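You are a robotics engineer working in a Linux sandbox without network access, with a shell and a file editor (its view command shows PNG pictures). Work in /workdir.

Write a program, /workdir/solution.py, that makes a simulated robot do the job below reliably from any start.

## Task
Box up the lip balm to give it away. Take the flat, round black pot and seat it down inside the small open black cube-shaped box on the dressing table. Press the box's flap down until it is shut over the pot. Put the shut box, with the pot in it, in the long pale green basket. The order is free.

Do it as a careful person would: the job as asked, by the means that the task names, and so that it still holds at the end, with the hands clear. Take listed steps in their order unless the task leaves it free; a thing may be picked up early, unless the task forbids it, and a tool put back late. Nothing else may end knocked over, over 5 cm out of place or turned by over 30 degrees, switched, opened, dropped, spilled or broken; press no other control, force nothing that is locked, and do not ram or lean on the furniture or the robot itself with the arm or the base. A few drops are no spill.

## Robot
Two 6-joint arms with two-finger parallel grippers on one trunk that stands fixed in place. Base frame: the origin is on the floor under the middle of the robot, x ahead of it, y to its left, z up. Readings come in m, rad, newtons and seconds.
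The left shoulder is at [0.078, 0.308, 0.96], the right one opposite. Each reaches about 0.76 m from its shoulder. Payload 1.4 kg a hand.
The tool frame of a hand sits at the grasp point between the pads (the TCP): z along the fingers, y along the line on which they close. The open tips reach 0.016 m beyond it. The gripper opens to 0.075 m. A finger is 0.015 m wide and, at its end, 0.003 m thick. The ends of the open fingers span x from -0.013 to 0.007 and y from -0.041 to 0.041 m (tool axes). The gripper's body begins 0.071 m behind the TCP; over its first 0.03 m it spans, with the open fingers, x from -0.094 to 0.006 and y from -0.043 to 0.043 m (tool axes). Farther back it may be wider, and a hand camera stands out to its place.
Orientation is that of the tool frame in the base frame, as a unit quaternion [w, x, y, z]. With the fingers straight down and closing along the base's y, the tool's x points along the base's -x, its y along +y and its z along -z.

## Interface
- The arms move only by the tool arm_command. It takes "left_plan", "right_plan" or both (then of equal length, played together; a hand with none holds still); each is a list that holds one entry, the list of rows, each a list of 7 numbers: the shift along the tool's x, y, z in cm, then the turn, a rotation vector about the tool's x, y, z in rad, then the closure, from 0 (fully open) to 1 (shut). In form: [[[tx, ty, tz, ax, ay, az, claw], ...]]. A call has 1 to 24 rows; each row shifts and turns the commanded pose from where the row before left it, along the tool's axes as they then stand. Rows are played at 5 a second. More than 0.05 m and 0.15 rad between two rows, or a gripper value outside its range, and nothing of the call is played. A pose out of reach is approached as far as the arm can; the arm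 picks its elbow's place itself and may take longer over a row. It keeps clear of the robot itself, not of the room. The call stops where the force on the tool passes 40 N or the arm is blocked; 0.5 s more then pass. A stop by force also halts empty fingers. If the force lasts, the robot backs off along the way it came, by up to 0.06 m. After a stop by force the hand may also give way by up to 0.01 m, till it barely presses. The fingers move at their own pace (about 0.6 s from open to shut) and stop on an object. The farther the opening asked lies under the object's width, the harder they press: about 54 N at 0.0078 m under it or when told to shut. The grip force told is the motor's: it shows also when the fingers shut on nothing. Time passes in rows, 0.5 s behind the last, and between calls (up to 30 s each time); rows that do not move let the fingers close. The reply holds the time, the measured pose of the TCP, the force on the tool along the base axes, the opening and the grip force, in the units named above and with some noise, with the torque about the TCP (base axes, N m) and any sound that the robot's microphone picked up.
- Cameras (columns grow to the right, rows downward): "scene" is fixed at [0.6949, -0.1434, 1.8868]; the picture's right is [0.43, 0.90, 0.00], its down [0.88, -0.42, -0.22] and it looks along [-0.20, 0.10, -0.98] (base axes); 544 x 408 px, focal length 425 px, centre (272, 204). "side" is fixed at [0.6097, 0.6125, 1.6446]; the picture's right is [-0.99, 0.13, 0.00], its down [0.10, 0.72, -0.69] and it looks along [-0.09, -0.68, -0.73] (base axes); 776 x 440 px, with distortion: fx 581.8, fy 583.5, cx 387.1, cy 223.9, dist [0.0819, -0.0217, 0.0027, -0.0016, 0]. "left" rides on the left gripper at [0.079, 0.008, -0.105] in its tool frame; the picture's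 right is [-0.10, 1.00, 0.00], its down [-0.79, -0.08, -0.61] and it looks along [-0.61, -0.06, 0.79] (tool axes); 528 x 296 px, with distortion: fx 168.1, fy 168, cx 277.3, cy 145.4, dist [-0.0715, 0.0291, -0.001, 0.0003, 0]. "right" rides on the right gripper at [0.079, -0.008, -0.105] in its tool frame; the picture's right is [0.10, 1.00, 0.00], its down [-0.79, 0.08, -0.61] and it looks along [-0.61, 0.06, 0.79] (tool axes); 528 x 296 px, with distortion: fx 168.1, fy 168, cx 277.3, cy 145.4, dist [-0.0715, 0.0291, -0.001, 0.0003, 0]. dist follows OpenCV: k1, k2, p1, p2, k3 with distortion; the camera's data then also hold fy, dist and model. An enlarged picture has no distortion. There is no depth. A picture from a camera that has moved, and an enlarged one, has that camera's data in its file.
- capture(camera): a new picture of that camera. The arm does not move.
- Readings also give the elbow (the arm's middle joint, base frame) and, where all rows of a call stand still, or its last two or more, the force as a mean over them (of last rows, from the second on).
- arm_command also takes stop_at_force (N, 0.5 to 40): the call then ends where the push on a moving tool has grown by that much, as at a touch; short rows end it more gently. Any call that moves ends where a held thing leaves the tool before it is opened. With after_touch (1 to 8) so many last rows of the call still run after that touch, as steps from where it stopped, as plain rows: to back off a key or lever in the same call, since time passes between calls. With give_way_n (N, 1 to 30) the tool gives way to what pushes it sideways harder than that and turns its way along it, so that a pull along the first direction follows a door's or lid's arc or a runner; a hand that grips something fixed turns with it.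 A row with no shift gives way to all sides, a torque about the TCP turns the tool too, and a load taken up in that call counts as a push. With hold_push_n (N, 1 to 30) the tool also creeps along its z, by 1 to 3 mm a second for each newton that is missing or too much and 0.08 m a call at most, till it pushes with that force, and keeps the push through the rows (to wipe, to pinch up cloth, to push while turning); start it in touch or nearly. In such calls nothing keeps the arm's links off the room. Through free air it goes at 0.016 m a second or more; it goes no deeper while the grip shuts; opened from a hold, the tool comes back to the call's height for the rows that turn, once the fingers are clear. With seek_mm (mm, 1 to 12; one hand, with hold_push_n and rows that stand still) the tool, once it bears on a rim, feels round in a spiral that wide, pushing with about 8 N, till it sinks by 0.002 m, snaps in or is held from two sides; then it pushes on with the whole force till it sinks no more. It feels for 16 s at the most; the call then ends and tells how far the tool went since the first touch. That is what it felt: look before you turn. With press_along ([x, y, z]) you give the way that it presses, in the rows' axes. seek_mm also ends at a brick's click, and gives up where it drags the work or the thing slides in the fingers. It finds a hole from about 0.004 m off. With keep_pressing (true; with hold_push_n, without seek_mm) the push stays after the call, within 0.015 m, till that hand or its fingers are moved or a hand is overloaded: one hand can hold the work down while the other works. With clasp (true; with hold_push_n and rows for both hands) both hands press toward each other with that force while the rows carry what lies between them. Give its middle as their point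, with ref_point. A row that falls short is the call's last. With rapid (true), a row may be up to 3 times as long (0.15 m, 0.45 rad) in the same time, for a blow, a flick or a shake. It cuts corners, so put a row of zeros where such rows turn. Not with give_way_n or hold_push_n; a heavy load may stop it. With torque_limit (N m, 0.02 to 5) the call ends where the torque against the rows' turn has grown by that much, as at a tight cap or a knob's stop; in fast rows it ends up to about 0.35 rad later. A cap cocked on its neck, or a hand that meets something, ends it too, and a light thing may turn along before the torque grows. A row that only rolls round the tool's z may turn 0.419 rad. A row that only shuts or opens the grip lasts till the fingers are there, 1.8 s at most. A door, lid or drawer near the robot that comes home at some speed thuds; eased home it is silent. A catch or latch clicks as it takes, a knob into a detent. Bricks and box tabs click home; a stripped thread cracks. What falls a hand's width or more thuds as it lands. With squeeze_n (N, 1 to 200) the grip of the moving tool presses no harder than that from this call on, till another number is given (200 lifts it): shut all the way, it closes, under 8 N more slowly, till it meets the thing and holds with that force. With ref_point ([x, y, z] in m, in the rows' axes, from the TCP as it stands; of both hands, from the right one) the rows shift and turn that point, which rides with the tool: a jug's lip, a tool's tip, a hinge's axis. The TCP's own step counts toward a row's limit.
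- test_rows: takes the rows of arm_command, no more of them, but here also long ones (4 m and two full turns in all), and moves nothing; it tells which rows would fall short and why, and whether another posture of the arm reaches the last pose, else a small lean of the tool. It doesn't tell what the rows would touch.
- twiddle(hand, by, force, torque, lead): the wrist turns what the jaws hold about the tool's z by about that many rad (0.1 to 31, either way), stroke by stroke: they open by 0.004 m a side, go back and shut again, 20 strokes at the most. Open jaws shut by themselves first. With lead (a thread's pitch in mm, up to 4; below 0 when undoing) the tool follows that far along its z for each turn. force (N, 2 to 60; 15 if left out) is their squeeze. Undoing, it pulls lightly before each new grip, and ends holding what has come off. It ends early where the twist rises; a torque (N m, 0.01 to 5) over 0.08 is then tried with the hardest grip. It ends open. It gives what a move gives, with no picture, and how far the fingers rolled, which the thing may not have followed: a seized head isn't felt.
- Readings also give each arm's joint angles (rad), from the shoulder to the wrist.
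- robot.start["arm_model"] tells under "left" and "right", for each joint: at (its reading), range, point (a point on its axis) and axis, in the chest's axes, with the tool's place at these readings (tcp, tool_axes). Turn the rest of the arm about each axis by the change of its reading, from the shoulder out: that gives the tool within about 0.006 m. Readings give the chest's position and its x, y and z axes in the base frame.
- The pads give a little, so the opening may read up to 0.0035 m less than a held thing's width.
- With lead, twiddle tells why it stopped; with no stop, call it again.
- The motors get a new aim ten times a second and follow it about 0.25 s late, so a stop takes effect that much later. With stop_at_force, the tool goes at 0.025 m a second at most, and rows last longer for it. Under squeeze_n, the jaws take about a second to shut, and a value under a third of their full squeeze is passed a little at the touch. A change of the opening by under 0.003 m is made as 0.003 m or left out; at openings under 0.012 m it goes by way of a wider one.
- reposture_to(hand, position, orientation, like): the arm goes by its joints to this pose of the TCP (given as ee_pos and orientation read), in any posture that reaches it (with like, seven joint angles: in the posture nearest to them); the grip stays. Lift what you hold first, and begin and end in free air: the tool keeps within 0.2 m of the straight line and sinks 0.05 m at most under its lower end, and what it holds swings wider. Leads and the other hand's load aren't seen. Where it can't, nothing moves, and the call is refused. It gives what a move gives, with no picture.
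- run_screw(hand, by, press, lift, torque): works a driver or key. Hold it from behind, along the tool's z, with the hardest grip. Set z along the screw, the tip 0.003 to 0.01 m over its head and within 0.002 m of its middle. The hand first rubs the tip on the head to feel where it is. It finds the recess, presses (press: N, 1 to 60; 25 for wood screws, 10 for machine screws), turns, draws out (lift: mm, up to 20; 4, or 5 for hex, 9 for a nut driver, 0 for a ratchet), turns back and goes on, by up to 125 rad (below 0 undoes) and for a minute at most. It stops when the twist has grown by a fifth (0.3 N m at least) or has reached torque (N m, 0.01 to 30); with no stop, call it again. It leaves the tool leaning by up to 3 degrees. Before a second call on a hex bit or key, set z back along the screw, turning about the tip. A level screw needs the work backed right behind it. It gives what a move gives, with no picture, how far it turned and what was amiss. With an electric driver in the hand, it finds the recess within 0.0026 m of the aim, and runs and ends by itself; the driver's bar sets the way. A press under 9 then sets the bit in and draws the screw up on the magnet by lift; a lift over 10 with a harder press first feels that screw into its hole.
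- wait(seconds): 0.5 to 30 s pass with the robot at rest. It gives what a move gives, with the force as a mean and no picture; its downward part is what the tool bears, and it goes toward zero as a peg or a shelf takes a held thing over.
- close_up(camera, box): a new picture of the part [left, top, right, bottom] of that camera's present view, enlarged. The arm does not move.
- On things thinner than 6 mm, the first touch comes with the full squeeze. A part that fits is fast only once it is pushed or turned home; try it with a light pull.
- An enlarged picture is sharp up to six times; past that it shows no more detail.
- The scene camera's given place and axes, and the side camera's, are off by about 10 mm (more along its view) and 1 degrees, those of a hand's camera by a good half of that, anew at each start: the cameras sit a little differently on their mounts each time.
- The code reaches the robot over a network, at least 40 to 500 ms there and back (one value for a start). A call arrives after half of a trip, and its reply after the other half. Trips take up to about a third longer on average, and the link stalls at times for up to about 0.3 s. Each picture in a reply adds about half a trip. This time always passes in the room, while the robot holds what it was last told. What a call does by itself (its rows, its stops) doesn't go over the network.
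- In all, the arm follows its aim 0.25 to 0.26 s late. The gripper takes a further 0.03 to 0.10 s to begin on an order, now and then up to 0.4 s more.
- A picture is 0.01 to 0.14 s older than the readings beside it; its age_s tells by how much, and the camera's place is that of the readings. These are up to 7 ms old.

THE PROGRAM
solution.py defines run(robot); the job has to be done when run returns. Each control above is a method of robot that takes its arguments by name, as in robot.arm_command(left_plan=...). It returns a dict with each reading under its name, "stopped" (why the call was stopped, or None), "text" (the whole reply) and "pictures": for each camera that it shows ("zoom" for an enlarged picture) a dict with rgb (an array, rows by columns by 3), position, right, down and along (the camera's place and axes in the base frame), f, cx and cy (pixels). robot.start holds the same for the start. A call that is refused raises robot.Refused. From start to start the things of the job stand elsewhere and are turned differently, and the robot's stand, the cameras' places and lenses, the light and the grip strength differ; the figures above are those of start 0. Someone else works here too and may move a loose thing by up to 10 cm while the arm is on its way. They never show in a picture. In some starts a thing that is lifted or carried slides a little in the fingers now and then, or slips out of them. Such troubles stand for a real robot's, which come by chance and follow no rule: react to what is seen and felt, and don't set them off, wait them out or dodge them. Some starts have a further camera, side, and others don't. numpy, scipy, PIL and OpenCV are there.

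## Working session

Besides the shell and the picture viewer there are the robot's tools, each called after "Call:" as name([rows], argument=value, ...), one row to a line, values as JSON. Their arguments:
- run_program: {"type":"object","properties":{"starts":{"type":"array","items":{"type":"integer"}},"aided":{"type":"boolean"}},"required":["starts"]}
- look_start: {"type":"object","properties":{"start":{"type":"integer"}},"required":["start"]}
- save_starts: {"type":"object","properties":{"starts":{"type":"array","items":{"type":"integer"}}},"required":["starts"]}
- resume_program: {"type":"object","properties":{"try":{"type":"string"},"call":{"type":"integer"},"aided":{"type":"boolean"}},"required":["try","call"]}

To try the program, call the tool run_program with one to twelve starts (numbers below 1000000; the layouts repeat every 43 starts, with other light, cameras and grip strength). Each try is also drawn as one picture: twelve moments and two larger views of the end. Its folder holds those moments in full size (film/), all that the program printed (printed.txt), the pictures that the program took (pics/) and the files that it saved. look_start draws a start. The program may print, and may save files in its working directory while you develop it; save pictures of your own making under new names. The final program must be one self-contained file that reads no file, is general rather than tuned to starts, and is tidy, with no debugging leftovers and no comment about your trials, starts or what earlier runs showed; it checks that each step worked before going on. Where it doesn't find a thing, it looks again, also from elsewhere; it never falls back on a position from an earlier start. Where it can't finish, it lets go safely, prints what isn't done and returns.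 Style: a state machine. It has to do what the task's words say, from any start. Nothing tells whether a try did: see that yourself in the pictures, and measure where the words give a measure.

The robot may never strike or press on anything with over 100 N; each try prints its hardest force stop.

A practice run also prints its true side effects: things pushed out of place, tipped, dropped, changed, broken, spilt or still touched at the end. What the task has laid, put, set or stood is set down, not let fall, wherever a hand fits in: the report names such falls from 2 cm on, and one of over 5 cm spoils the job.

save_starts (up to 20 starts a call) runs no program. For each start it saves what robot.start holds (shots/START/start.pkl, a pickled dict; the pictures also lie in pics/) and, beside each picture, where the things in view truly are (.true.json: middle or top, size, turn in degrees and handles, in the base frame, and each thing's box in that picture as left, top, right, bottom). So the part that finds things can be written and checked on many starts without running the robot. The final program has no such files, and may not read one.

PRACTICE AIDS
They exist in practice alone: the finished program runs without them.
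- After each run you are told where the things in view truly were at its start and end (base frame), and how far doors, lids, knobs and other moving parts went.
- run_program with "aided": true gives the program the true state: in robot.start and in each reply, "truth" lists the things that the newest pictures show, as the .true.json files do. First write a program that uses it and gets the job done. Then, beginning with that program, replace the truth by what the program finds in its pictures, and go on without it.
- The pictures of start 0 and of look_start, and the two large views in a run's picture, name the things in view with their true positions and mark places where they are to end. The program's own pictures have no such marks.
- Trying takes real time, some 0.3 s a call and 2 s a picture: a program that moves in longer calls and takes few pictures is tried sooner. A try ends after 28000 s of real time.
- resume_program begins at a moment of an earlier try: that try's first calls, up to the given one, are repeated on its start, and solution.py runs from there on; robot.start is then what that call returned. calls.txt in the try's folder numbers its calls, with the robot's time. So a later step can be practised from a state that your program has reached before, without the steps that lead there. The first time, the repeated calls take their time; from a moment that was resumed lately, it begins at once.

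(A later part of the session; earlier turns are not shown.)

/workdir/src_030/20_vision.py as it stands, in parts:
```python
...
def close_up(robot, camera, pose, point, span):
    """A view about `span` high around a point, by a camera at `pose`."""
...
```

Call:
run_program(starts=[4003,4010,4017,4024,4031,4038,4045,4052,4059,4066,4073,4080], aided=false)

```text
start 4003: the program ran to its end; ended at 210 s after 103 calls; force stops 0; side effects: none; picture: runs/031_start4003/film.png
truly, at the start (base frame, m): lip balm pot middle [0.63, 0.25, 0.764], turned -90.0 degrees; lip balm box middle [0.557, 0.004, 0.77], turned -114.0 degrees; lip balm box flap middle [0.581, -0.007, 0.813], turned to 105.0 degrees (shut 0.0, open 170.0); give away basket top [0.714, -0.15, 0.752], turned 131.0 degrees
truly, at the end (base frame, m): lip balm pot middle [0.667, -0.091, 0.766], turned -151.0 degrees; lip balm box middle [0.666, -0.091, 0.773], turned -149.0 degrees; lip balm box flap middle [0.666, -0.091, 0.794], turned to -0.0 degrees (shut 0.0, open 170.0); give away basket top [0.714, -0.15, 0.752], turned 131.0 degrees
truly, parts that move: lip balm box flap turns from 0 (shut) to 170 (open) degrees: 105 at the start, -0 to 105 on the way, -0 at the end; lipstick carton flap turns from 0 (shut) to 170 (open) degrees: -0 at the start, -0 to -0 on the way, -0 at the end; lipstick carton flap turns from 0 (shut) to 170 (open) degrees: -0 at the start, -0 to -0 on the way, -0 at the end; right unit top drawer slides from 0 (shut) to 400 (open) mm: 0 at the start, 0 to 0 on the way, 0 at the end; cooler door turns from 0 (shut) to 115 (open) degrees: 0 at the start, 0 to 0 on the way, 0 at the end; parcel scale tare button slides from 0 (shut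) to 2 (open) mm: -0 at the start, -0 to -0 on the way, -0 at the end; right unit second drawer slides from 0 (shut) to 400 (open) mm: 0 at the start, 0 to 0 on the way, 0 at the end
Done: the pot is in the shut box, and the box is in the green basket.

start 4010: the program ran to its end; ended at 195 s after 102 calls; force stops 0; side effects: none; picture: runs/031_start4010/film.png
truly, at the start (base frame, m): lip balm pot middle [0.63, 0.2, 0.764], turned -90.0 degrees; lip balm box middle [0.541, 0.032, 0.77], turned 22.0 degrees; lip balm box flap middle [0.531, 0.056, 0.813], turned to 105.0 degrees (shut 0.0, open 170.0); give away basket top [0.732, -0.147, 0.752], turned -166.0 degrees
truly, at the end (base frame, m): lip balm pot middle [0.659, -0.167, 0.766], turned -144.0 degrees; lip balm box middle [0.658, -0.167, 0.773], turned 14.0 degrees; lip balm box flap middle [0.658, -0.167, 0.794], turned to -0.0 degrees (shut 0.0, open 170.0); give away basket top [0.732, -0.147, 0.752], turned -166.0 degrees; slim liquid lipstick wand cap middle [0.242, 0.796, 0.651], turned 17.0 degrees; slim liquid lipstick wand cap middle [0.26, 0.794, 0.652], turned -9.0 degrees; slim liquid lipstick wand cap middle [0.21, 0.8, 0.652], turned 0.0 degrees; slim liquid lipstick wand cap middle [0.25, 0.807, 0.652], turned -47.0 degrees
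truly, parts that move: lip balm box flap turns from 0 (shut) to 170 (open) degrees: 105 at the start, -0 to 105 on the way, -0 at the end; lipstick carton flap turns from 0 (shut) to 170 (open) degrees: -0 at the start, -0 to -0 on the way, -0 at the end; lipstick bullet slides from 0 (shut) to 16 (open) mm: -0 at the start, -0 to -0 on the way, -0 at the end; lipstick carton flap turns from 0 (shut) to 170 (open) degrees: -0 at the start, -0 to -0 on the way, -0 at the end; lipstick carton flap turns from 0 (shut) to 170 (open) degrees: -0 at the start, -0 to -0 on the way, -0 at the end; parcel scale tare button slides from 0 (shut) to 2 (open) mm: -0 at the start, -0 to -0 on the way, -0 at the end; right unit top drawer slides from 0 (shut) to 400 (open) mm: 0 at the start, 0 to 0 on the way, 0 at the end
Done: the pot is in the shut box, and the box is in the green basket.

start 4017: the program ran to its end; ended at 348 s after 157 calls; force stops 0; side effects: none; picture: runs/031_start4017/film.png
truly, at the start (base frame, m): lip balm pot middle [0.68, 0.2, 0.764], turned -90.0 degrees; lip balm box middle [0.763, -0.089, 0.77], turned -72.0 degrees; lip balm box flap middle [0.788, -0.081, 0.813], turned to 105.0 degrees (shut 0.0, open 170.0); give away basket top [0.738, -0.276, 0.752], turned -151.0 degrees
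truly, at the end (base frame, m): lip balm pot middle [0.672, -0.313, 0.766], turned 142.0 degrees; lip balm box middle [0.674, -0.313, 0.773], turned 132.0 degrees; lip balm box flap middle [0.674, -0.313, 0.794], turned to -0.0 degrees (shut 0.0, open 170.0); give away basket top [0.738, -0.276, 0.752], turned -151.0 degrees; slim liquid lipstick wand cap middle [0.292, 0.796, 0.651], turned 17.0 degrees; slim liquid lipstick wand cap middle [0.26, 0.8, 0.652], turned 0.0 degrees; slim liquid lipstick wand cap middle [0.31, 0.794, 0.652], turned -9.0 degrees; slim liquid lipstick wand cap middle [0.22, 0.803, 0.652], turned -32.0 degrees; slim liquid lipstick wand cap middle [0.3, 0.807, 0.652], turned -47.0 degrees
truly, parts that move: lip balm box flap turns from 0 (shut) to 170 (open) degrees: 105 at the start, -0 to 105 on the way, -0 at the end; parcel scale tare button slides from 0 (shut) to 2 (open) mm: -0 at the start, -0 to -0 on the way, -0 at the end; lipstick carton flap turns from 0 (shut) to 170 (open) degrees: -0 at the start, -0 to -0 on the way, -0 at the end; right unit top drawer slides from 0 (shut) to 400 (open) mm: 0 at the start, 0 to 0 on the way, 0 at the end; lipstick carton flap turns from 0 (shut) to 170 (open) degrees: -0 at the start, -0 to -0 on the way, -0 at the end; lipstick carton flap turns from 0 (shut) to 170 (open) degrees: -0 at the start, -0 to -0 on the way, -0 at the end; cooler door turns from 0 (shut) to 115 (open) degrees: 0 at the start, 0 to 0 on the way, 0 at the end; right unit second drawer slides from 0 (shut) to 400 (open) mm: 0 at the start, 0 to 0 on the way, 0 at the end
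Done: the pot is in the shut box, and the box is in the green basket.

start 4024: the program ran to its end; ended at 201 s after 101 calls; force stops 0; side effects: none; picture: runs/031_start4024/film.png
truly, at the start (base frame, m): lip balm pot middle [0.68, 0.15, 0.764], turned -90.0 degrees; lip balm box middle [0.623, -0.072, 0.77], turned -76.0 degrees; lip balm box flap middle [0.649, -0.066, 0.813], turned to 105.0 degrees (shut 0.0, open 170.0); give away basket top [0.739, -0.401, 0.752], turned -42.0 degrees; slim liquid lipstick wand cap middle [0.292, 0.746, 0.651], turned 17.0 degrees; slim liquid lipstick wand cap middle [0.31, 0.744, 0.652], turned -9.0 degrees; slim liquid lipstick wand cap middle [0.26, 0.75, 0.652], turned 0.0 degrees; slim liquid lipstick wand cap middle [0.3, 0.757, 0.652], turned -47.0 degrees; slim liquid lipstick wand cap middle [0.22, 0.753, 0.652], turned -32.0 degrees; lip palette box middle [0.341, 0.719, 0.64], turned 123.0 degrees; slim liquid lipstick wand cap middle [0.27, 0.762, 0.652], turned 35.0 degrees; slim liquid lipstick wand cap middle [0.286, 0.768, 0.652], turned -83.0 degrees
truly, at the end (base frame, m): lip balm pot middle [0.684, -0.347, 0.766], turned -83.0 degrees; lip balm box middle [0.683, -0.349, 0.773], turned -49.0 degrees; lip balm box flap middle [0.683, -0.349, 0.794], turned to -0.0 degrees (shut 0.0, open 170.0); give away basket top [0.739, -0.401, 0.752], turned -42.0 degrees; slim liquid lipstick wand cap middle [0.26, 0.75, 0.652], turned 0.0 degrees; slim liquid lipstick wand cap middle [0.292, 0.746, 0.651], turned 17.0 degrees; slim liquid lipstick wand cap middle [0.31, 0.744, 0.652], turned -9.0 degrees; slim liquid lipstick wand cap middle [0.22, 0.753, 0.652], turned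 -32.0 degrees; slim liquid lipstick wand cap middle [0.3, 0.757, 0.652], turned -47.0 degrees; slim liquid lipstick wand cap middle [0.27, 0.762, 0.652], turned 35.0 degrees; slim liquid lipstick wand cap middle [0.286, 0.768, 0.652], turned -83.0 degrees; short liquid lipstick wand cap middle [0.235, 0.754, 0.64], turned 19.0 degrees; lip palette box middle [0.341, 0.719, 0.64], turned 123.0 degrees; slim liquid lipstick wand cap middle [0.293, 0.781, 0.652], turned 32.0 degrees; slim liquid lipstick wand cap middle [0.267, 0.776, 0.645], turned 13.0 degrees; slim liquid lipstick wand cap middle [0.31, 0.78, 0.652], turned -41.0 degrees
truly, parts that move: lip balm box flap turns from 0 (shut) to 170 (open) degrees: 105 at the start, -0 to 117.6 on the way, -0 at the end; lipstick carton flap turns from 0 (shut) to 170 (open) degrees: -0 at the start, -0 to -0 on the way, -0 at the end; lipstick carton flap turns from 0 (shut) to 170 (open) degrees: -0 at the start, -0 to -0 on the way, -0 at the end; lipstick carton flap turns from 0 (shut) to 170 (open) degrees: -0 at the start, -0 to -0 on the way, -0 at the end; right unit top drawer slides from 0 (shut) to 400 (open) mm: 0 at the start, 0 to 0 on the way, 0 at the end; cooler door turns from 0 (shut) to 115 (open) degrees: 0 at the start, 0 to 0 on the way, 0 at the end; parcel scale tare button slides from 0 (shut) to 2 (open) mm: -0 at the start, -0 to -0 on the way, -0 at the end; right unit second drawer slides from 0 (shut) to 400 (open) mm: 0 at the start, 0 to 0 on the way, 0 at the end
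Done: the pot is in the shut box, and the box is in the green basket.

start 4031: the program ran to its end; ended at 258 s after 122 calls; force stops 0; side effects: none; picture: runs/031_start4031/film.png
truly, at the start (base frame, m): lip balm pot middle [0.58, 0.2, 0.764], turned -90.0 degrees; lip balm box middle [0.55, -0.12, 0.77], turned 93.0 degrees; lip balm box flap middle [0.524, -0.122, 0.813], turned to 105.0 degrees (shut 0.0, open 170.0); give away basket top [0.681, -0.258, 0.752], turned 14.0 degrees; give away basket middle [0.681, -0.258, 0.778], turned 14.0 degrees; balm pot lid middle [0.58, 0.2, 0.774], turned -90.0 degrees; keep basket middle [0.58, 0.2, 0.778], turned -90.0 degrees
truly, at the end (base frame, m): lip balm pot middle [0.609, -0.276, 0.766], turned 135.0 degrees; lip balm box middle [0.609, -0.277, 0.773], turned 113.0 degrees; lip balm box flap middle [0.609, -0.277, 0.794], turned to -0.0 degrees (shut 0.0, open 170.0); give away basket top [0.681, -0.258, 0.752], turned 14.0 degrees; slim liquid lipstick wand cap middle [0.21, 0.794, 0.652], turned -9.0 degrees; slim liquid lipstick wand cap middle [0.192, 0.796, 0.651], turned 17.0 degrees
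truly, parts that move: lip balm box flap turns from 0 (shut) to 170 (open) degrees: 105 at the start, -0 to 105.1 on the way, -0 at the end; parcel scale tare button slides from 0 (shut) to 2 (open) mm: -0 at the start, -0 to -0 on the way, -0 at the end; right unit top drawer slides from 0 (shut) to 400 (open) mm: 0 at the start, 0 to 0 on the way, 0 at the end; lipstick carton flap turns from 0 (shut) to 170 (open) degrees: -0 at the start, -0 to -0 on the way, -0 at the end; lipstick carton flap turns from 0 (shut) to 170 (open) degrees: -0 at the start, -0 to -0 on the way, -0 at the end; cooler door turns from 0 (shut) to 115 (open) degrees: 0 at the start, 0 to 0 on the way, 0 at the end; right unit second drawer slides from 0 (shut) to 400 (open) mm: 0 at the start, 0 to 0 on the way, 0 at the end
Done: the pot is in the shut box, and the box is in the green basket.

start 4038: the program ran to its end; ended at 267 s after 127 calls; force stops 0; side effects: none; picture: runs/031_start4038/film.png
truly, at the start (base frame, m): lip balm pot middle [0.58, 0.15, 0.764], turned -90.0 degrees; lip balm box middle [0.678, -0.05, 0.77], turned 64.0 degrees; lip balm box flap middle [0.654, -0.039, 0.813], turned to 105.0 degrees (shut 0.0, open 170.0); give away basket top [0.695, -0.324, 0.752], turned -46.0 degrees; slim liquid lipstick wand cap middle [0.21, 0.744, 0.652], turned -9.0 degrees; slim liquid lipstick wand cap middle [0.192, 0.746, 0.651], turned 17.0 degrees; lip palette box middle [0.241, 0.719, 0.64], turned 123.0 degrees; slim liquid lipstick wand cap middle [0.2, 0.757, 0.652], turned -47.0 degrees; slim liquid lipstick wand cap middle [0.16, 0.75, 0.652], turned 0.0 degrees; short liquid lipstick wand cap middle [0.171, 0.745, 0.641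], turned 12.0 degrees; slim liquid lipstick wand cap middle [0.186, 0.768, 0.652], turned -83.0 degrees
truly, at the end (base frame, m): lip balm pot middle [0.644, -0.271, 0.766], turned -112.0 degrees; lip balm box middle [0.642, -0.271, 0.773], turned -137.0 degrees; lip balm box flap middle [0.642, -0.271, 0.794], turned to 0.0 degrees (shut 0.0, open 170.0); give away basket top [0.695, -0.324, 0.752], turned -46.0 degrees; slim liquid lipstick wand cap middle [0.21, 0.744, 0.652], turned -9.0 degrees; slim liquid lipstick wand cap middle [0.192, 0.746, 0.651], turned 17.0 degrees; slim liquid lipstick wand cap middle [0.2, 0.757, 0.652], turned -47.0 degrees; slim liquid lipstick wand cap middle [0.16, 0.75, 0.652], turned 0.0 degrees; lip palette box middle [0.241, 0.719, 0.64], turned 123.0 degrees; short liquid lipstick wand cap middle [0.171, 0.745, 0.641], turned 12.0 degrees; slim liquid lipstick wand cap middle [0.17, 0.762, 0.652], turned 35.0 degrees; slim liquid lipstick wand cap middle [0.186, 0.768, 0.652], turned -83.0 degrees; short liquid lipstick wand cap middle [0.213, 0.765, 0.642], turned -7.0 degrees; slim liquid lipstick wand cap middle [0.244, 0.779, 0.65], turned 50.0 degrees; slim liquid lipstick wand cap middle [0.21, 0.78, 0.652], turned -41.0 degrees; slim liquid lipstick wand cap middle [0.193, 0.781, 0.652], turned 32.0 degrees
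truly, parts that move: lip balm box flap turns from 0 (shut) to 170 (open) degrees: 105 at the start, -0 to 105 on the way, 0 at the end; lipstick carton flap turns from 0 (shut) to 170 (open) degrees: -0 at the start, -0 to -0 on the way, -0 at the end; lipstick carton flap turns from 0 (shut) to 170 (open) degrees: -0 at the start, -0 to -0 on the way, -0 at the end; parcel scale tare button slides from 0 (shut) to 2 (open) mm: -0 at the start, -0 to -0 on the way, -0 at the end; lipstick carton flap turns from 0 (shut) to 170 (open) degrees: -0 at the start, -0 to -0 on the way, -0 at the end; right unit top drawer slides from 0 (shut) to 400 (open) mm: 0 at the start, 0 to 0 on the way, 0 at the end; cooler door turns from 0 (shut) to 115 (open) degrees: 0 at the start, 0 to 0 on the way, 0 at the end; right unit second drawer slides from 0 (shut) to 400 (open) mm: 0 at the start, 0 to 0 on the way, 0 at the end
Done: the pot is in the shut box, and the box is in the green basket.

start 4045: the program ran to its end; ended at 355 s after 158 calls; force stops 0; side effects: none; picture: runs/031_start4045/film.png
truly, at the start (base frame, m): lip balm pot middle [0.63, 0.2, 0.764], turned -90.0 degrees; lip balm box middle [0.589, 0.0, 0.77], turned -32.0 degrees; lip balm box flap middle [0.603, 0.022, 0.813], turned to 105.0 degrees (shut 0.0, open 170.0); give away basket top [0.636, -0.353, 0.752], turned -97.0 degrees
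truly, at the end (base frame, m): lip balm pot middle [0.633, -0.389, 0.766], turned -113.0 degrees; lip balm box middle [0.635, -0.388, 0.773], turned 176.0 degrees; lip balm box flap middle [0.635, -0.388, 0.794], turned to -0.0 degrees (shut 0.0, open 170.0); give away basket top [0.639, -0.384, 0.752], turned -96.0 degrees; slim liquid lipstick wand cap middle [0.26, 0.794, 0.652], turned -9.0 degrees; slim liquid lipstick wand cap middle [0.242, 0.796, 0.651], turned 17.0 degrees; slim liquid lipstick wand cap middle [0.21, 0.8, 0.652], turned 0.0 degrees
truly, parts that move: lip balm box flap turns from 0 (shut) to 170 (open) degrees: 105 at the start, -0 to 105 on the way, -0 at the end; lipstick carton flap turns from 0 (shut) to 170 (open) degrees: -0 at the start, -0 to -0 on the way, -0 at the end; lipstick carton flap turns from 0 (shut) to 170 (open) degrees: -0 at the start, -0 to -0 on the way, -0 at the end; parcel scale tare button slides from 0 (shut) to 2 (open) mm: -0 at the start, -0 to -0 on the way, -0 at the end; right unit top drawer slides from 0 (shut) to 400 (open) mm: 0 at the start, 0 to 0 on the way, 0 at the end; cooler door turns from 0 (shut) to 115 (open) degrees: 0 at the start, 0 to 0 on the way, 0 at the end; right unit second drawer slides from 0 (shut) to 400 (open) mm: 0 at the start, 0 to 0 on the way, 0 at the end
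Done: the pot is in the shut box, and the box is in the green basket.

start 4052: the program ran to its end; ended at 283 s after 128 calls; force stops 0; side effects: none; picture: runs/031_start4052/film.png
truly, at the start (base frame, m): lip balm pot middle [0.58, 0.2, 0.764], turned -90.0 degrees; lip balm box middle [0.605, -0.037, 0.77], turned 86.0 degrees; lip balm box flap middle [0.579, -0.035, 0.813], turned to 105.0 degrees (shut 0.0, open 170.0); give away basket top [0.658, -0.215, 0.752], turned 155.0 degrees; give away basket middle [0.658, -0.215, 0.778], turned 155.0 degrees
truly, at the end (base frame, m): lip balm pot middle [0.591, -0.18, 0.766], turned -82.0 degrees; lip balm box middle [0.592, -0.182, 0.773], turned -116.0 degrees; lip balm box flap middle [0.592, -0.182, 0.794], turned to -0.0 degrees (shut 0.0, open 170.0); give away basket top [0.658, -0.215, 0.752], turned 155.0 degrees; slim liquid lipstick wand cap middle [0.21, 0.794, 0.652], turned -9.0 degrees; slim liquid lipstick wand cap middle [0.192, 0.796, 0.651], turned 17.0 degrees; slim liquid lipstick wand cap middle [0.2, 0.807, 0.652], turned -47.0 degrees; slim liquid lipstick wand cap middle [0.16, 0.8, 0.652], turned 0.0 degrees; lip palette box middle [0.241, 0.769, 0.64], turned 123.0 degrees
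truly, parts that move: lip balm box flap turns from 0 (shut) to 170 (open) degrees: 105 at the start, -0 to 105.2 on the way, -0 at the end; lipstick carton flap turns from 0 (shut) to 170 (open) degrees: -0 at the start, -0 to -0 on the way, -0 at the end; lipstick carton flap turns from 0 (shut) to 170 (open) degrees: -0 at the start, -0 to -0 on the way, -0 at the end; parcel scale tare button slides from 0 (shut) to 2 (open) mm: -0 at the start, -0 to -0 on the way, -0 at the end; lipstick carton flap turns from 0 (shut) to 170 (open) degrees: -0 at the start, -0 to -0 on the way, -0 at the end; right unit top drawer slides from 0 (shut) to 400 (open) mm: 0 at the start, 0 to 0 on the way, 0 at the end; cooler door turns from 0 (shut) to 115 (open) degrees: 0 at the start, 0 to 0 on the way, 0 at the end; right unit second drawer slides from 0 (shut) to 400 (open) mm: 0 at the start, 0 to 0 on the way, 0 at the end
Done: the pot is in the shut box, and the box is in the green basket.

start 4059: the program ran to its end; ended at 277 s after 118 calls; force stops 0; side effects: none; picture: runs/031_start4059/film.png
truly, at the start (base frame, m): lip balm pot middle [0.58, 0.2, 0.764], turned -90.0 degrees; lip balm box middle [0.493, -0.085, 0.77], turned -74.0 degrees; lip balm box flap middle [0.518, -0.078, 0.813], turned to 105.0 degrees (shut 0.0, open 170.0); give away basket top [0.676, -0.145, 0.752], turned 43.0 degrees; balm pot lid middle [0.58, 0.2, 0.774], turned -90.0 degrees; keep basket middle [0.58, 0.2, 0.778], turned -90.0 degrees; give away basket middle [0.676, -0.145, 0.778], turned 43.0 degrees
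truly, at the end (base frame, m): lip balm pot middle [0.622, -0.197, 0.766], turned 140.0 degrees; lip balm box middle [0.621, -0.197, 0.773], turned 132.0 degrees; lip balm box flap middle [0.621, -0.197, 0.794], turned to -0.0 degrees (shut 0.0, open 170.0); give away basket top [0.676, -0.145, 0.752], turned 43.0 degrees; slim liquid lipstick wand cap middle [0.21, 0.794, 0.652], turned -9.0 degrees; slim liquid lipstick wand cap middle [0.192, 0.796, 0.651], turned 17.0 degrees
truly, parts that move: lip balm box flap turns from 0 (shut) to 170 (open) degrees: 105 at the start, -0 to 105 on the way, -0 at the end; right unit top drawer slides from 0 (shut) to 400 (open) mm: 0 at the start, 0 to 0 on the way, 0 at the end; lipstick carton flap turns from 0 (shut) to 170 (open) degrees: -0 at the start, -0 to -0 on the way, -0 at the end; lipstick carton flap turns from 0 (shut) to 170 (open) degrees: -0 at the start, -0 to -0 on the way, -0 at the end; lipstick carton flap turns from 0 (shut) to 170 (open) degrees: -0 at the start, -0 to -0 on the way, -0 at the end; parcel scale tare button slides from 0 (shut) to 2 (open) mm: -0 at the start, -0 to -0 on the way, -0 at the end; cooler door turns from 0 (shut) to 115 (open) degrees: 0 at the start, 0 to 0 on the way, 0 at the end; right unit second drawer slides from 0 (shut) to 400 (open) mm: 0 at the start, 0 to 0 on the way, 0 at the end
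Done: the pot is in the shut box, and the box is in the green basket.

start 4066: the program ran to its end; ended at 258 s after 131 calls; force stops 0; side effects: none; picture: runs/031_start4066/film.png
truly, at the start (base frame, m): lip balm pot middle [0.68, 0.15, 0.764], turned -90.0 degrees; lip balm box middle [0.66, -0.064, 0.77], turned -155.0 degrees; lip balm box flap middle [0.671, -0.088, 0.813], turned to 105.0 degrees (shut 0.0, open 170.0); give away basket top [0.758, -0.336, 0.752], turned 41.0 degrees; slim liquid lipstick wand cap middle [0.292, 0.746, 0.651], turned 17.0 degrees; slim liquid lipstick wand cap middle [0.31, 0.744, 0.652], turned -9.0 degrees; slim liquid lipstick wand cap middle [0.26, 0.75, 0.652], turned 0.0 degrees; slim liquid lipstick wand cap middle [0.3, 0.757, 0.652], turned -47.0 degrees; slim liquid lipstick wand cap middle [0.22, 0.753, 0.652], turned -32.0 degrees; slim liquid lipstick wand cap middle [0.27, 0.762, 0.652], turned 35.0 degrees; lip palette box middle [0.341, 0.719, 0.64], turned 123.0 degrees; slim liquid lipstick wand cap middle [0.286, 0.768, 0.652], turned -83.0 degrees; short liquid lipstick wand cap middle [0.235, 0.754, 0.64], turned 19.0 degrees
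truly, at the end (base frame, m): lip balm pot middle [0.702, -0.387, 0.766], turned 161.0 degrees; lip balm box middle [0.701, -0.388, 0.773], turned 134.0 degrees; lip balm box flap middle [0.701, -0.388, 0.794], turned to -0.0 degrees (shut 0.0, open 170.0); give away basket top [0.758, -0.336, 0.752], turned 41.0 degrees; slim liquid lipstick wand cap middle [0.26, 0.75, 0.652], turned 0.0 degrees; slim liquid lipstick wand cap middle [0.292, 0.746, 0.651], turned 17.0 degrees; slim liquid lipstick wand cap middle [0.31, 0.744, 0.652], turned -9.0 degrees; slim liquid lipstick wand cap middle [0.22, 0.753, 0.652], turned -32.0 degrees; slim liquid lipstick wand cap middle [0.3, 0.757, 0.652], turned -47.0 degrees; slim liquid lipstick wand cap middle [0.27, 0.762, 0.652], turned 35.0 degrees; slim liquid lipstick wand cap middle [0.286, 0.768, 0.652], turned -83.0 degrees; short liquid lipstick wand cap middle [0.235, 0.754, 0.64], turned 19.0 degrees; lip palette box middle [0.341, 0.719, 0.64], turned 123.0 degrees; slim liquid lipstick wand cap middle [0.293, 0.781, 0.652], turned 32.0 degrees; slim liquid lipstick wand cap middle [0.267, 0.776, 0.645], turned 13.0 degrees; slim liquid lipstick wand cap middle [0.31, 0.78, 0.652], turned -41.0 degrees
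truly, parts that move: lip balm box flap turns from 0 (shut) to 170 (open) degrees: 105 at the start, -0 to 105 on the way, -0 at the end; lipstick carton flap turns from 0 (shut) to 170 (open) degrees: -0 at the start, -0 to -0 on the way, -0 at the end; lipstick carton flap turns from 0 (shut) to 170 (open) degrees: -0 at the start, -0 to -0 on the way, -0 at the end; lipstick carton flap turns from 0 (shut) to 170 (open) degrees: -0 at the start, -0 to -0 on the way, -0 at the end; right unit top drawer slides from 0 (shut) to 400 (open) mm: 0 at the start, 0 to 0 on the way, 0 at the end; parcel scale tare button slides from 0 (shut) to 2 (open) mm: -0 at the start, -0 to -0 on the way, -0 at the end; cooler door turns from 0 (shut) to 115 (open) degrees: 0 at the start, 0 to 0 on the way, 0 at the end; right unit second drawer slides from 0 (shut) to 400 (open) mm: 0 at the start, 0 to 0 on the way, 0 at the end
Done: the pot is in the shut box, and the box is in the green basket.

start 4073: the program ran to its end; ended at 290 s after 139 calls; force stops 0; side effects: none; picture: runs/031_start4073/film.png
truly, at the start (base frame, m): lip balm pot middle [0.63, 0.2, 0.764], turned -90.0 degrees; lip balm box middle [0.6, 0.003, 0.77], turned 38.0 degrees; lip balm box flap middle [0.584, 0.023, 0.813], turned to 105.0 degrees (shut 0.0, open 170.0); give away basket top [0.736, -0.198, 0.752], turned -39.0 degrees; slim liquid lipstick wand cap middle [0.26, 0.794, 0.652], turned -9.0 degrees; slim liquid lipstick wand cap middle [0.242, 0.796, 0.651], turned 17.0 degrees
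truly, at the end (base frame, m): lip balm pot middle [0.681, -0.151, 0.766], turned -126.0 degrees; lip balm box middle [0.681, -0.151, 0.773], turned 41.0 degrees; lip balm box flap middle [0.681, -0.151, 0.794], turned to -0.0 degrees (shut 0.0, open 170.0); give away basket top [0.736, -0.199, 0.752], turned -39.0 degrees; slim liquid lipstick wand cap middle [0.242, 0.796, 0.651], turned 17.0 degrees; slim liquid lipstick wand cap middle [0.26, 0.794, 0.652], turned -9.0 degrees; slim liquid lipstick wand cap middle [0.21, 0.8, 0.652], turned 0.0 degrees; slim liquid lipstick wand cap middle [0.25, 0.807, 0.652], turned -47.0 degrees
truly, parts that move: lip balm box flap turns from 0 (shut) to 170 (open) degrees: 105 at the start, -0 to 105 on the way, -0 at the end; lipstick carton flap turns from 0 (shut) to 170 (open) degrees: -0 at the start, -0 to -0 on the way, -0 at the end; lipstick carton flap turns from 0 (shut) to 170 (open) degrees: -0 at the start, -0 to -0 on the way, -0 at the end; lipstick bullet slides from 0 (shut) to 16 (open) mm: -0 at the start, -0 to -0 on the way, -0 at the end; lipstick twist barrel turns from 0 (shut) to 360 (open) degrees: -0 at the start, -0 to -0 on the way, -0 at the end; lipstick carton flap turns from 0 (shut) to 170 (open) degrees: -0 at the start, -0 to -0 on the way, -0 at the end; lipstick twist barrel turns from 0 (shut) to 360 (open) degrees: -0 at the start, -0 to -0 on the way, -0 at the end; lipstick twist barrel turns from 0 (shut) to 360 (open) degrees: -0 at the start, -0 to -0 on the way, -0 at the end
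Done: the pot is in the shut box, and the box is in the green basket.

start 4080: the program ran to its end; ended at 279 s after 139 calls; force stops 0; side effects: none; picture: runs/031_start4080/film.png
truly, at the start (base frame, m): lip balm pot middle [0.63, 0.15, 0.764], turned -90.0 degrees; lip balm box middle [0.549, -0.182, 0.77], turned 118.0 degrees; lip balm box flap middle [0.526, -0.194, 0.813], turned to 105.0 degrees (shut 0.0, open 170.0); give away basket top [0.755, -0.34, 0.752], turned 44.0 degrees
truly, at the end (base frame, m): lip balm pot middle [0.701, -0.394, 0.766], turned 171.0 degrees; lip balm box middle [0.7, -0.394, 0.773], turned 144.0 degrees; lip balm box flap middle [0.7, -0.394, 0.794], turned to 0.0 degrees (shut 0.0, open 170.0); give away basket top [0.756, -0.34, 0.752], turned 45.0 degrees; slim liquid lipstick wand cap middle [0.242, 0.746, 0.651], turned 17.0 degrees; slim liquid lipstick wand cap middle [0.26, 0.744, 0.652], turned -9.0 degrees; slim liquid lipstick wand cap middle [0.21, 0.75, 0.652], turned 0.0 degrees; slim liquid lipstick wand cap middle [0.25, 0.757, 0.652], turned -47.0 degrees; slim liquid lipstick wand cap middle [0.17, 0.753, 0.652], turned -32.0 degrees; slim liquid lipstick wand cap middle [0.22, 0.762, 0.652], turned 35.0 degrees; slim liquid lipstick wand cap middle [0.236, 0.768, 0.652], turned -83.0 degrees; lip palette box middle [0.291, 0.719, 0.64], turned 123.0 degrees; short liquid lipstick wand cap middle [0.185, 0.754, 0.64], turned 19.0 degrees; slim liquid lipstick wand cap middle [0.26, 0.78, 0.652], turned -41.0 degrees; slim liquid lipstick wand cap middle [0.243, 0.781, 0.652], turned 32.0 degrees; slim liquid lipstick wand cap middle [0.294, 0.779, 0.65], turned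 50.0 degrees
truly, parts that move: lip balm box flap turns from 0 (shut) to 170 (open) degrees: 105 at the start, -0 to 105.1 on the way, 0 at the end; right unit top drawer slides from 0 (shut) to 400 (open) mm: 0 at the start, 0 to 0 on the way, 0 at the end; lipstick carton flap turns from 0 (shut) to 170 (open) degrees: -0 at the start, -0 to -0 on the way, -0 at the end; lipstick carton flap turns from 0 (shut) to 170 (open) degrees: -0 at the start, -0 to -0 on the way, -0 at the end; lipstick carton flap turns from 0 (shut) to 170 (open) degrees: -0 at the start, -0 to -0 on the way, -0 at the end; parcel scale tare button slides from 0 (shut) to 2 (open) mm: -0 at the start, -0 to -0 on the way, -0 at the end; cooler door turns from 0 (shut) to 115 (open) degrees: 0 at the start, 0 to 0 on the way, 0 at the end; right unit second drawer slides from 0 (shut) to 400 (open) mm: 0 at the start, 0 to 0 on the way, 0 at the end
Done: the pot is in the shut box, and the box is in the green basket.
```

View /workdir/runs/031_start4045/film.png

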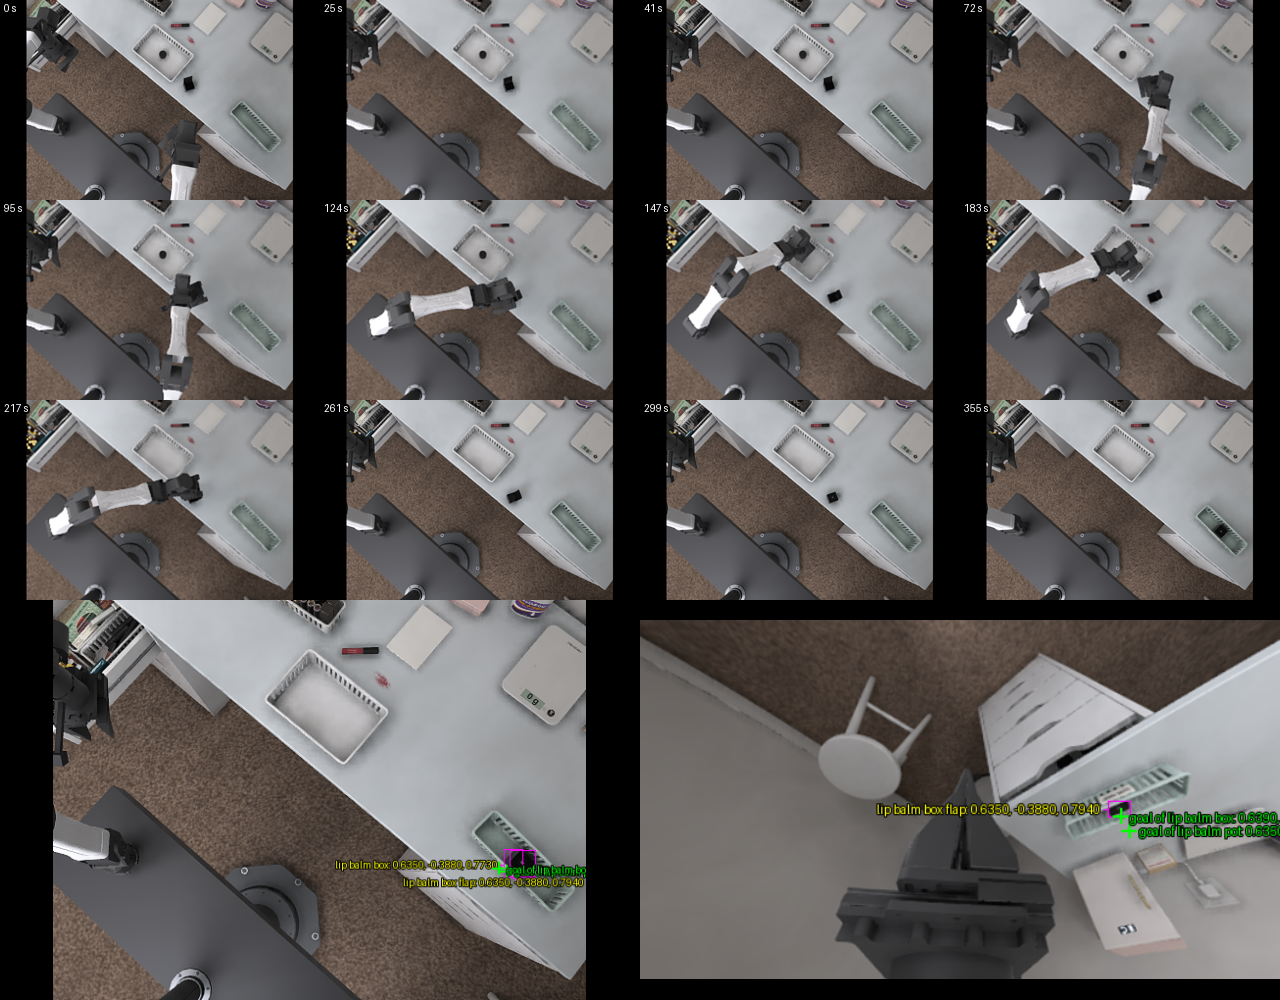

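```bash
cd /workdir && cut -c1-170 runs/031_start4045/calls.txt | sed -n '1,170p' | awk '{print}' | cut -c1-110 | tail -80; grep -l -i -E "thud|left the tool|stopp" runs/031_*/calls.txt; ls runs/031_start4045 runs/031_start4045/film; ls runs/031_start4045/pics | head -100 | tr '\n' ' '
```

```text
79 183.1 s close_up
80 185.6 s arm_command
81 191.3 s arm_command
82 192.3 s arm_command
83 192.6 s close_up
84 195.7 s arm_command
85 196.0 s close_up
86 197.9 s arm_command
87 200.7 s arm_command
88 201.7 s arm_command
89 205.7 s arm_command
90 207.7 s arm_command
91 210.1 s arm_command
92 210.4 s close_up
93 217.0 s arm_command
94 219.0 s arm_command
95 219.2 s close_up
96 221.7 s arm_command
97 222.0 s close_up
98 224.3 s arm_command
99 224.6 s close_up
100 227.6 s arm_command
101 230.3 s arm_command
102 233.1 s arm_command
103 235.9 s arm_command
104 236.2 s close_up
105 239.2 s arm_command
106 241.9 s arm_command
107 242.2 s close_up
108 244.1 s arm_command
109 245.9 s arm_command
110 247.7 s arm_command
111 249.1 s arm_command
112 249.3 s close_up
113 251.7 s arm_command
114 254.1 s arm_command
115 259.7 s arm_command
116 261.1 s arm_command
117 261.4 s capture
118 262.4 s close_up
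119 263.8 s close_up
120 267.8 s arm_command
121 273.0 s arm_command
122 273.3 s close_up
123 276.0 s arm_command
124 279.2 s arm_command
125 279.5 s close_up
126 282.8 s arm_command
127 285.1 s arm_command
128 289.0 s arm_command
129 291.1 s arm_command
130 291.4 s close_up
131 297.3 s arm_command
132 298.7 s arm_command
133 299.0 s capture
134 300.0 s close_up
135 301.4 s close_up
136 306.3 s arm_command
137 310.9 s arm_command
138 311.2 s close_up
139 315.1 s arm_command
140 315.4 s close_up
141 318.3 s arm_command
142 322.9 s arm_command
143 323.4 s close_up
144 326.3 s arm_command
145 326.6 s close_up
146 328.5 s arm_command
147 329.4 s arm_command
148 333.4 s arm_command
149 335.4 s arm_command
150 337.4 s arm_command
151 339.2 s arm_command
152 339.5 s close_up
153 345.1 s arm_command
154 350.5 s arm_command
155 350.8 s capture
156 351.8 s close_up
157 353.1 s close_up
158 354.5 s close_up
runs/031_start4045:
calls.txt
film
film.png
pics
printed.txt
solution.py

runs/031_start4045/film:
00_0s.png
01_25s.png
02_41s.png
03_72s.png
04_95s.png
05_124s.png
06_147s.png
07_183s.png
08_217s.png
09_261s.png
10_299s.png
11_355s.png
000_left.json 000_left.png 000_right.json 000_right.png 000_scene.json 000_scene.png 000_side.json 000_side.png 004_scene.json 004_scene.png 005_zoom.json 005_zoom.png 006_zoom.json 006_zoom.png 007_zoom.json 007_zoom.png 011_zoom.json 011_zoom.png 012_zoom.json 012_zoom.png 019_zoom.json 019_zoom.png 020_zoom.json 020_zoom.png 024_scene.json 024_scene.png 025_zoom.json 025_zoom.png 026_zoom.json 026_zoom.png 027_zoom.json 027_zoom.png 028_zoom.json 028_zoom.png 033_zoom.json 033_zoom.png 037_zoom.json 037_zoom.png 040_zoom.json 040_zoom.png 050_zoom.json 050_zoom.png 060_scene.json 060_scene.png 061_zoom.json 061_zoom.png 062_zoom.json 062_zoom.png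 063_zoom.json 063_zoom.png 067_zoom.json 067_zoom.png 069_zoom.json 069_zoom.png 073_zoom.json 073_zoom.png 083_zoom.json 083_zoom.png 088_scene.json 088_scene.png 089_zoom.json 089_zoom.png 090_zoom.json 090_zoom.png 091_zoom.json 091_zoom.png 092_zoom.json 092_zoom.png 097_zoom.json 097_zoom.png 100_zoom.json 100_zoom.png 104_zoom.json 104_zoom.png 107_zoom.json 107_zoom.png 115_zoom.json 115_zoom.png 119_zoom.json 119_zoom.png 121_zoom.json 121_zoom.png 123_zoom.json 123_zoom.png 129_zoom.json 129_zoom.png 132_zoom.json 132_zoom.png 138_zoom.json 138_zoom.png 144_scene.json 144_scene.png 145_zoom.json 145_zoom.png 146_zoom.json 146_zoom.png 149_zoom.json 149_zoom.png 153_zoom.json 153_zoom.png 
```

```bash
cd /workdir && ls runs/031_start4045/pics | tail -30 | tr '\n' ' '; cat pick.py; sed -n 130,160p runs/031_start4045/calls.txt; head -5 runs/031_start4045/calls.txt
```

```text
149_zoom.json 149_zoom.png 153_zoom.json 153_zoom.png 159_zoom.json 159_zoom.png 162_scene.json 162_scene.png 163_zoom.json 163_zoom.png 164_zoom.json 164_zoom.png 167_zoom.json 167_zoom.png 170_zoom.json 170_zoom.png 173_zoom.json 173_zoom.png 175_zoom.json 175_zoom.png 183_zoom.json 183_zoom.png 186_scene.json 186_scene.png 187_zoom.json 187_zoom.png 188_zoom.json 188_zoom.png 189_zoom.json 189_zoom.png # pick.py out run:start:n,n,n ...   -> montage of tiles
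import sys,cv2,numpy as np
T=[]
for a in sys.argv[1:]:
    r,s,ns=a.split(':')
    for n in map(int,ns.split(',')):
        M=cv2.imread(f'/workdir/runs/{r}_start{s}/m{n//30}.jpg'); i=n%30; t=M[222*(i//5):222*(i//5+1),396*(i%5):396*(i%5+1)].copy(); cv2.putText(t,'s'+s,(4,214),0,.5,(0,0,255),1); T.append(t)
c=min(4,len(T))
while len(T)%c: T.append(T[0]*0)
cv2.imwrite('/tmp/a.png',np.vstack([np.hstack(T[k:k+c]) for k in range(0,len(T),c)]))
130 291.4 s close_up
131 297.3 s arm_command
132 298.7 s arm_command
133 299.0 s capture
134 300.0 s close_up
135 301.4 s close_up
136 306.3 s arm_command
137 310.9 s arm_command
138 311.2 s close_up
139 315.1 s arm_command
140 315.4 s close_up
141 318.3 s arm_command
142 322.9 s arm_command
143 323.4 s close_up
144 326.3 s arm_command
145 326.6 s close_up
146 328.5 s arm_command
147 329.4 s arm_command
148 333.4 s arm_command
149 335.4 s arm_command
150 337.4 s arm_command
151 339.2 s arm_command
152 339.5 s close_up
153 345.1 s arm_command
154 350.5 s arm_command
155 350.8 s capture
156 351.8 s close_up
157 353.1 s close_up
158 354.5 s close_up
1 2.3 s arm_command
2 6.5 s arm_command
3 6.8 s capture
4 7.8 s close_up
5 9.2 s close_up
```

```bash
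cd /workdir && python3 - <<'E'
import cv2,numpy as np
d='runs/031_start4045/pics/'
ns=['162_scene','167_zoom','170_zoom','173_zoom','175_zoom','183_zoom','186_scene','187_zoom','188_zoom']
T=[]
for n in ns:
    im=cv2.imread(d+n+'.png'); im=cv2.resize(im,(480,int(im.shape[0]*480/im.shape[1]))); t=np.zeros((360,480,3),'u1'); t[:im.shape[0]]=im[:360]; cv2.putText(t,n,(4,20),0,.6,(0,0,255),2); T.append(t)
cv2.imwrite('/tmp/a.png',np.vstack([np.hstack(T[k:k+3]) for k in range(0,9,3)]))
E
```

```text
(no output)
```

View /tmp/a.png

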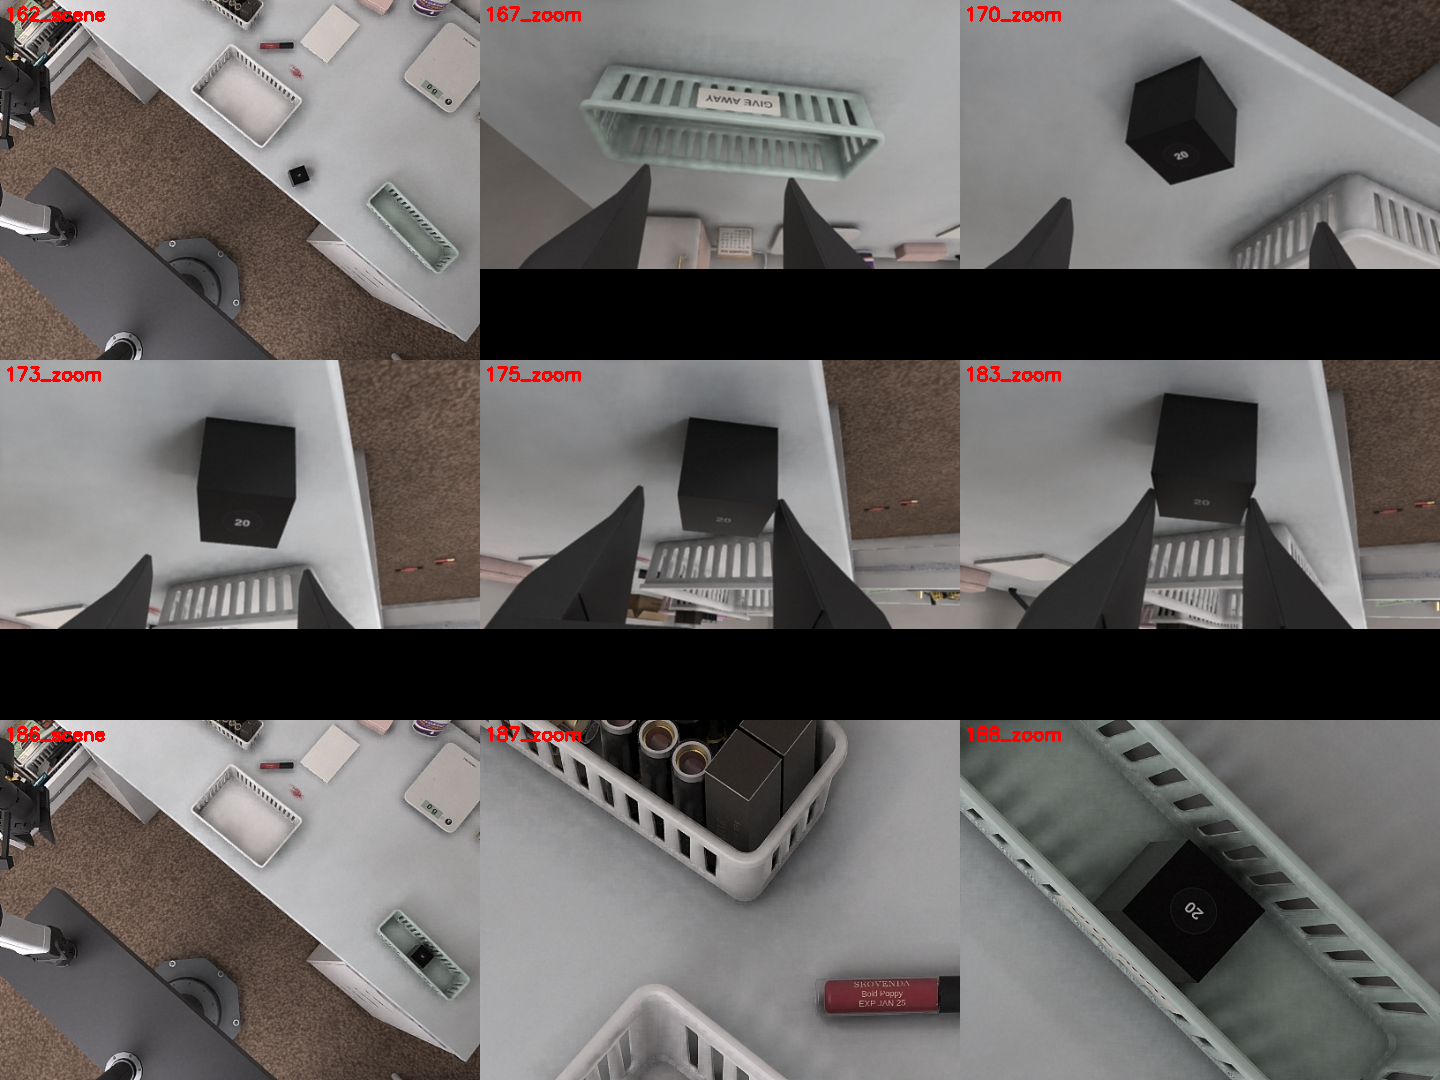

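```bash
cd /workdir && cmp solution.py solution_031.py && cat > solution.py <<'E'
def run(robot):
    s = robot.start
    print(s.get("stopped"))
    print(s["text"])
    for cam in ("scene", "side", "right"):
        r = robot.capture(camera=cam)
        if cam == "scene":
            print([t for t in r.get("truth", []) if "balm" in str(t) or "basket" in str(t)])
E
```

```text
(no output)
```

Call:
resume_program(try="031_start4045", call=153, aided=true)

```text
start 4045: the program ran to its end; ended at 347 s after 3 calls; force stops 0; side effects: none; picture: runs/032_start4045/film.png
truly, at the start (base frame, m): lip balm pot middle [0.63, 0.2, 0.764], turned -90.0 degrees; lip balm box middle [0.589, 0.0, 0.77], turned -32.0 degrees; lip balm box flap middle [0.603, 0.022, 0.813], turned to 105.0 degrees (shut 0.0, open 170.0); give away basket top [0.636, -0.353, 0.752], turned -97.0 degrees
truly, at the end (base frame, m): lip balm box middle [0.635, -0.388, 0.773], turned 176.0 degrees; lip balm box flap middle [0.635, -0.388, 0.794], turned to -0.0 degrees (shut 0.0, open 170.0); give away basket top [0.639, -0.384, 0.752], turned -96.0 degrees; give away basket middle [0.639, -0.384, 0.778], turned -96.0 degrees; right unit top drawer middle [0.755, -0.44, 0.612], slid to 0.0 (shut 0.0, open 0.4); cooler door middle [0.937, -0.515, 0.88], turned to 0.0 degrees (shut 0.0, open 115.0); parcel scale tare button middle [0.979, -0.23, 0.769], slid to -0.0 (shut 0.0, open 0.002); desk calendar middle [1.02, -0.355, 0.785], turned -90.0 degrees; right unit second drawer middle [0.755, -0.44, 0.476], slid to 0.0 (shut 0.0, open 0.4); slim liquid lipstick wand cap middle [0.26, 0.794, 0.652], turned -9.0 degrees; slim liquid lipstick wand cap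 middle [0.242, 0.796, 0.651], turned 17.0 degrees; slim liquid lipstick wand cap middle [0.21, 0.8, 0.652], turned 0.0 degrees
truly, parts that move: lip balm box flap turns from 0 (shut) to 170 (open) degrees: 105 at the start, -0 to 105 on the way, -0 at the end; lipstick carton flap turns from 0 (shut) to 170 (open) degrees: -0 at the start, -0 to -0 on the way, -0 at the end; lipstick carton flap turns from 0 (shut) to 170 (open) degrees: -0 at the start, -0 to -0 on the way, -0 at the end; parcel scale tare button slides from 0 (shut) to 2 (open) mm: -0 at the start, -0 to -0 on the way, -0 at the end; right unit top drawer slides from 0 (shut) to 400 (open) mm: 0 at the start, 0 to 0 on the way, 0 at the end; cooler door turns from 0 (shut) to 115 (open) degrees: 0 at the start, 0 to 0 on the way, 0 at the end; right unit second drawer slides from 0 (shut) to 400 (open) mm: 0 at the start, 0 to 0 on the way, 0 at the end
stopped in row 16 (right hand): the held thing left the tool; the commanded pose is now the measured one
t: 345.1
left_ee_pos: [0.2351, 0.4801, 0.9801]
left_orientation: [0.002, -0.388, 0.921, 0.002]
left_contact_force: [0.4, 0.4, -0.8]
left_moment: [0.0, 0.0, 0.0]
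left_grip_width: 0.0451
left_finger_force: 0.1
left_joint angles: [-0.798, 0.082, 0.0, 1.738, 1.316, 1.573, 0.0]
left_elbow: [0.089, 0.3301, 1.223]
right_ee_pos: [0.6301, -0.386, 0.8538]
right_orientation: [0.28, 0.072, 0.956, -0.05]
right_contact_force: [4.1, -0.4, 1.1]
right_moment: [-0.03, 0.04, -0.06]
right_grip_width: 0.0138
right_finger_force: 0.1
right_joint angles: [-0.131, 0.941, 0.0, 1.014, 0.613, 1.637, 0.0]
right_elbow: [0.291, -0.33, 1.1151]
right joints allow a turn about the tool's z of: [2.094, -2.094]
chest position: [0.0002, 0.0, 0.96]
chest axes: [[1.0, 0.0, 0.0], [0.0, 1.0, 0.0], [0.0, 0.0, 1.0]]
stopped in row 16 (right hand): the held thing left the tool; the commanded pose is now the measured one
[{'name': 'lip balm pot', 'centre': [0.633, -0.389, 0.766], 'size': [0.037, 0.037, 0.023], 'yaw': -113.0, 'tilt': 0, 'foot_top_z': [0.754, 0.777]}, {'name': 'lip balm box', 'centre': [0.635, -0.388, 0.773], 'size': [0.043, 0.043, 0.04], 'yaw': 176.0, 'tilt': 0, 'foot_top_z': [0.752, 0.793]}, {'name': 'lip balm box flap', 'centre': [0.635, -0.388, 0.794], 'handles': [[0.636, -0.367, 0.794]], 'moves': 'turns', 'axis': [1.0, -0.08, 0.0], 'pivot': [0.633, -0.41, 0.794], 'now': -0.0, 'shut_open': [0.0, 170.0]}, {'name': 'give away basket', 'top': [0.639, -0.384, 0.752], 'size': [0.233, 0.061], 'yaw': -96.0}, {'name': 'balm pot lid', 'centre': [0.633, -0.389, 0.776], 'size': [0.037, 0.037, 0.011], 'yaw': -113.0, 'tilt': 0, 'foot_top_z': [0.77, 0.781]}, {'name': 'give away basket', 'centre': [0.639, -0.384, 0.778], 'size': [0.255, 0.083, 0.056], 'yaw': -96.0, 'tilt': 0, 'foot_top_z': [0.75, 0.806], 'handles': [[0.652, -0.26, 0.804], [0.627, -0.508, 0.804]]}]
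```

```bash
cd /workdir && cat > solution.py <<'E'
import numpy as np
from scipy.spatial.transform import Rotation as R
def show(r):
    print(r["t"], r["right_ee_pos"], r["right_orientation"], r["right_grip_width"], r["right_finger_force"], r["right_joint angles"])
    for t in r.get("truth", []):
        if t["name"] in ("lip balm box", "give away basket") and "centre" in t:
            print("   ", t["name"], t["centre"], t["yaw"], t.get("tilt"), t.get("foot_top_z"))
def run(robot):
    show(robot.start)
    show(robot.capture(camera="scene"))
    show(robot.capture(camera="side"))
    robot.close_up(camera="side", box=[330, 130, 520, 238])
    show(robot.wait(seconds=3))
    show(robot.capture(camera="right"))
E
```

```text
(no output)
```

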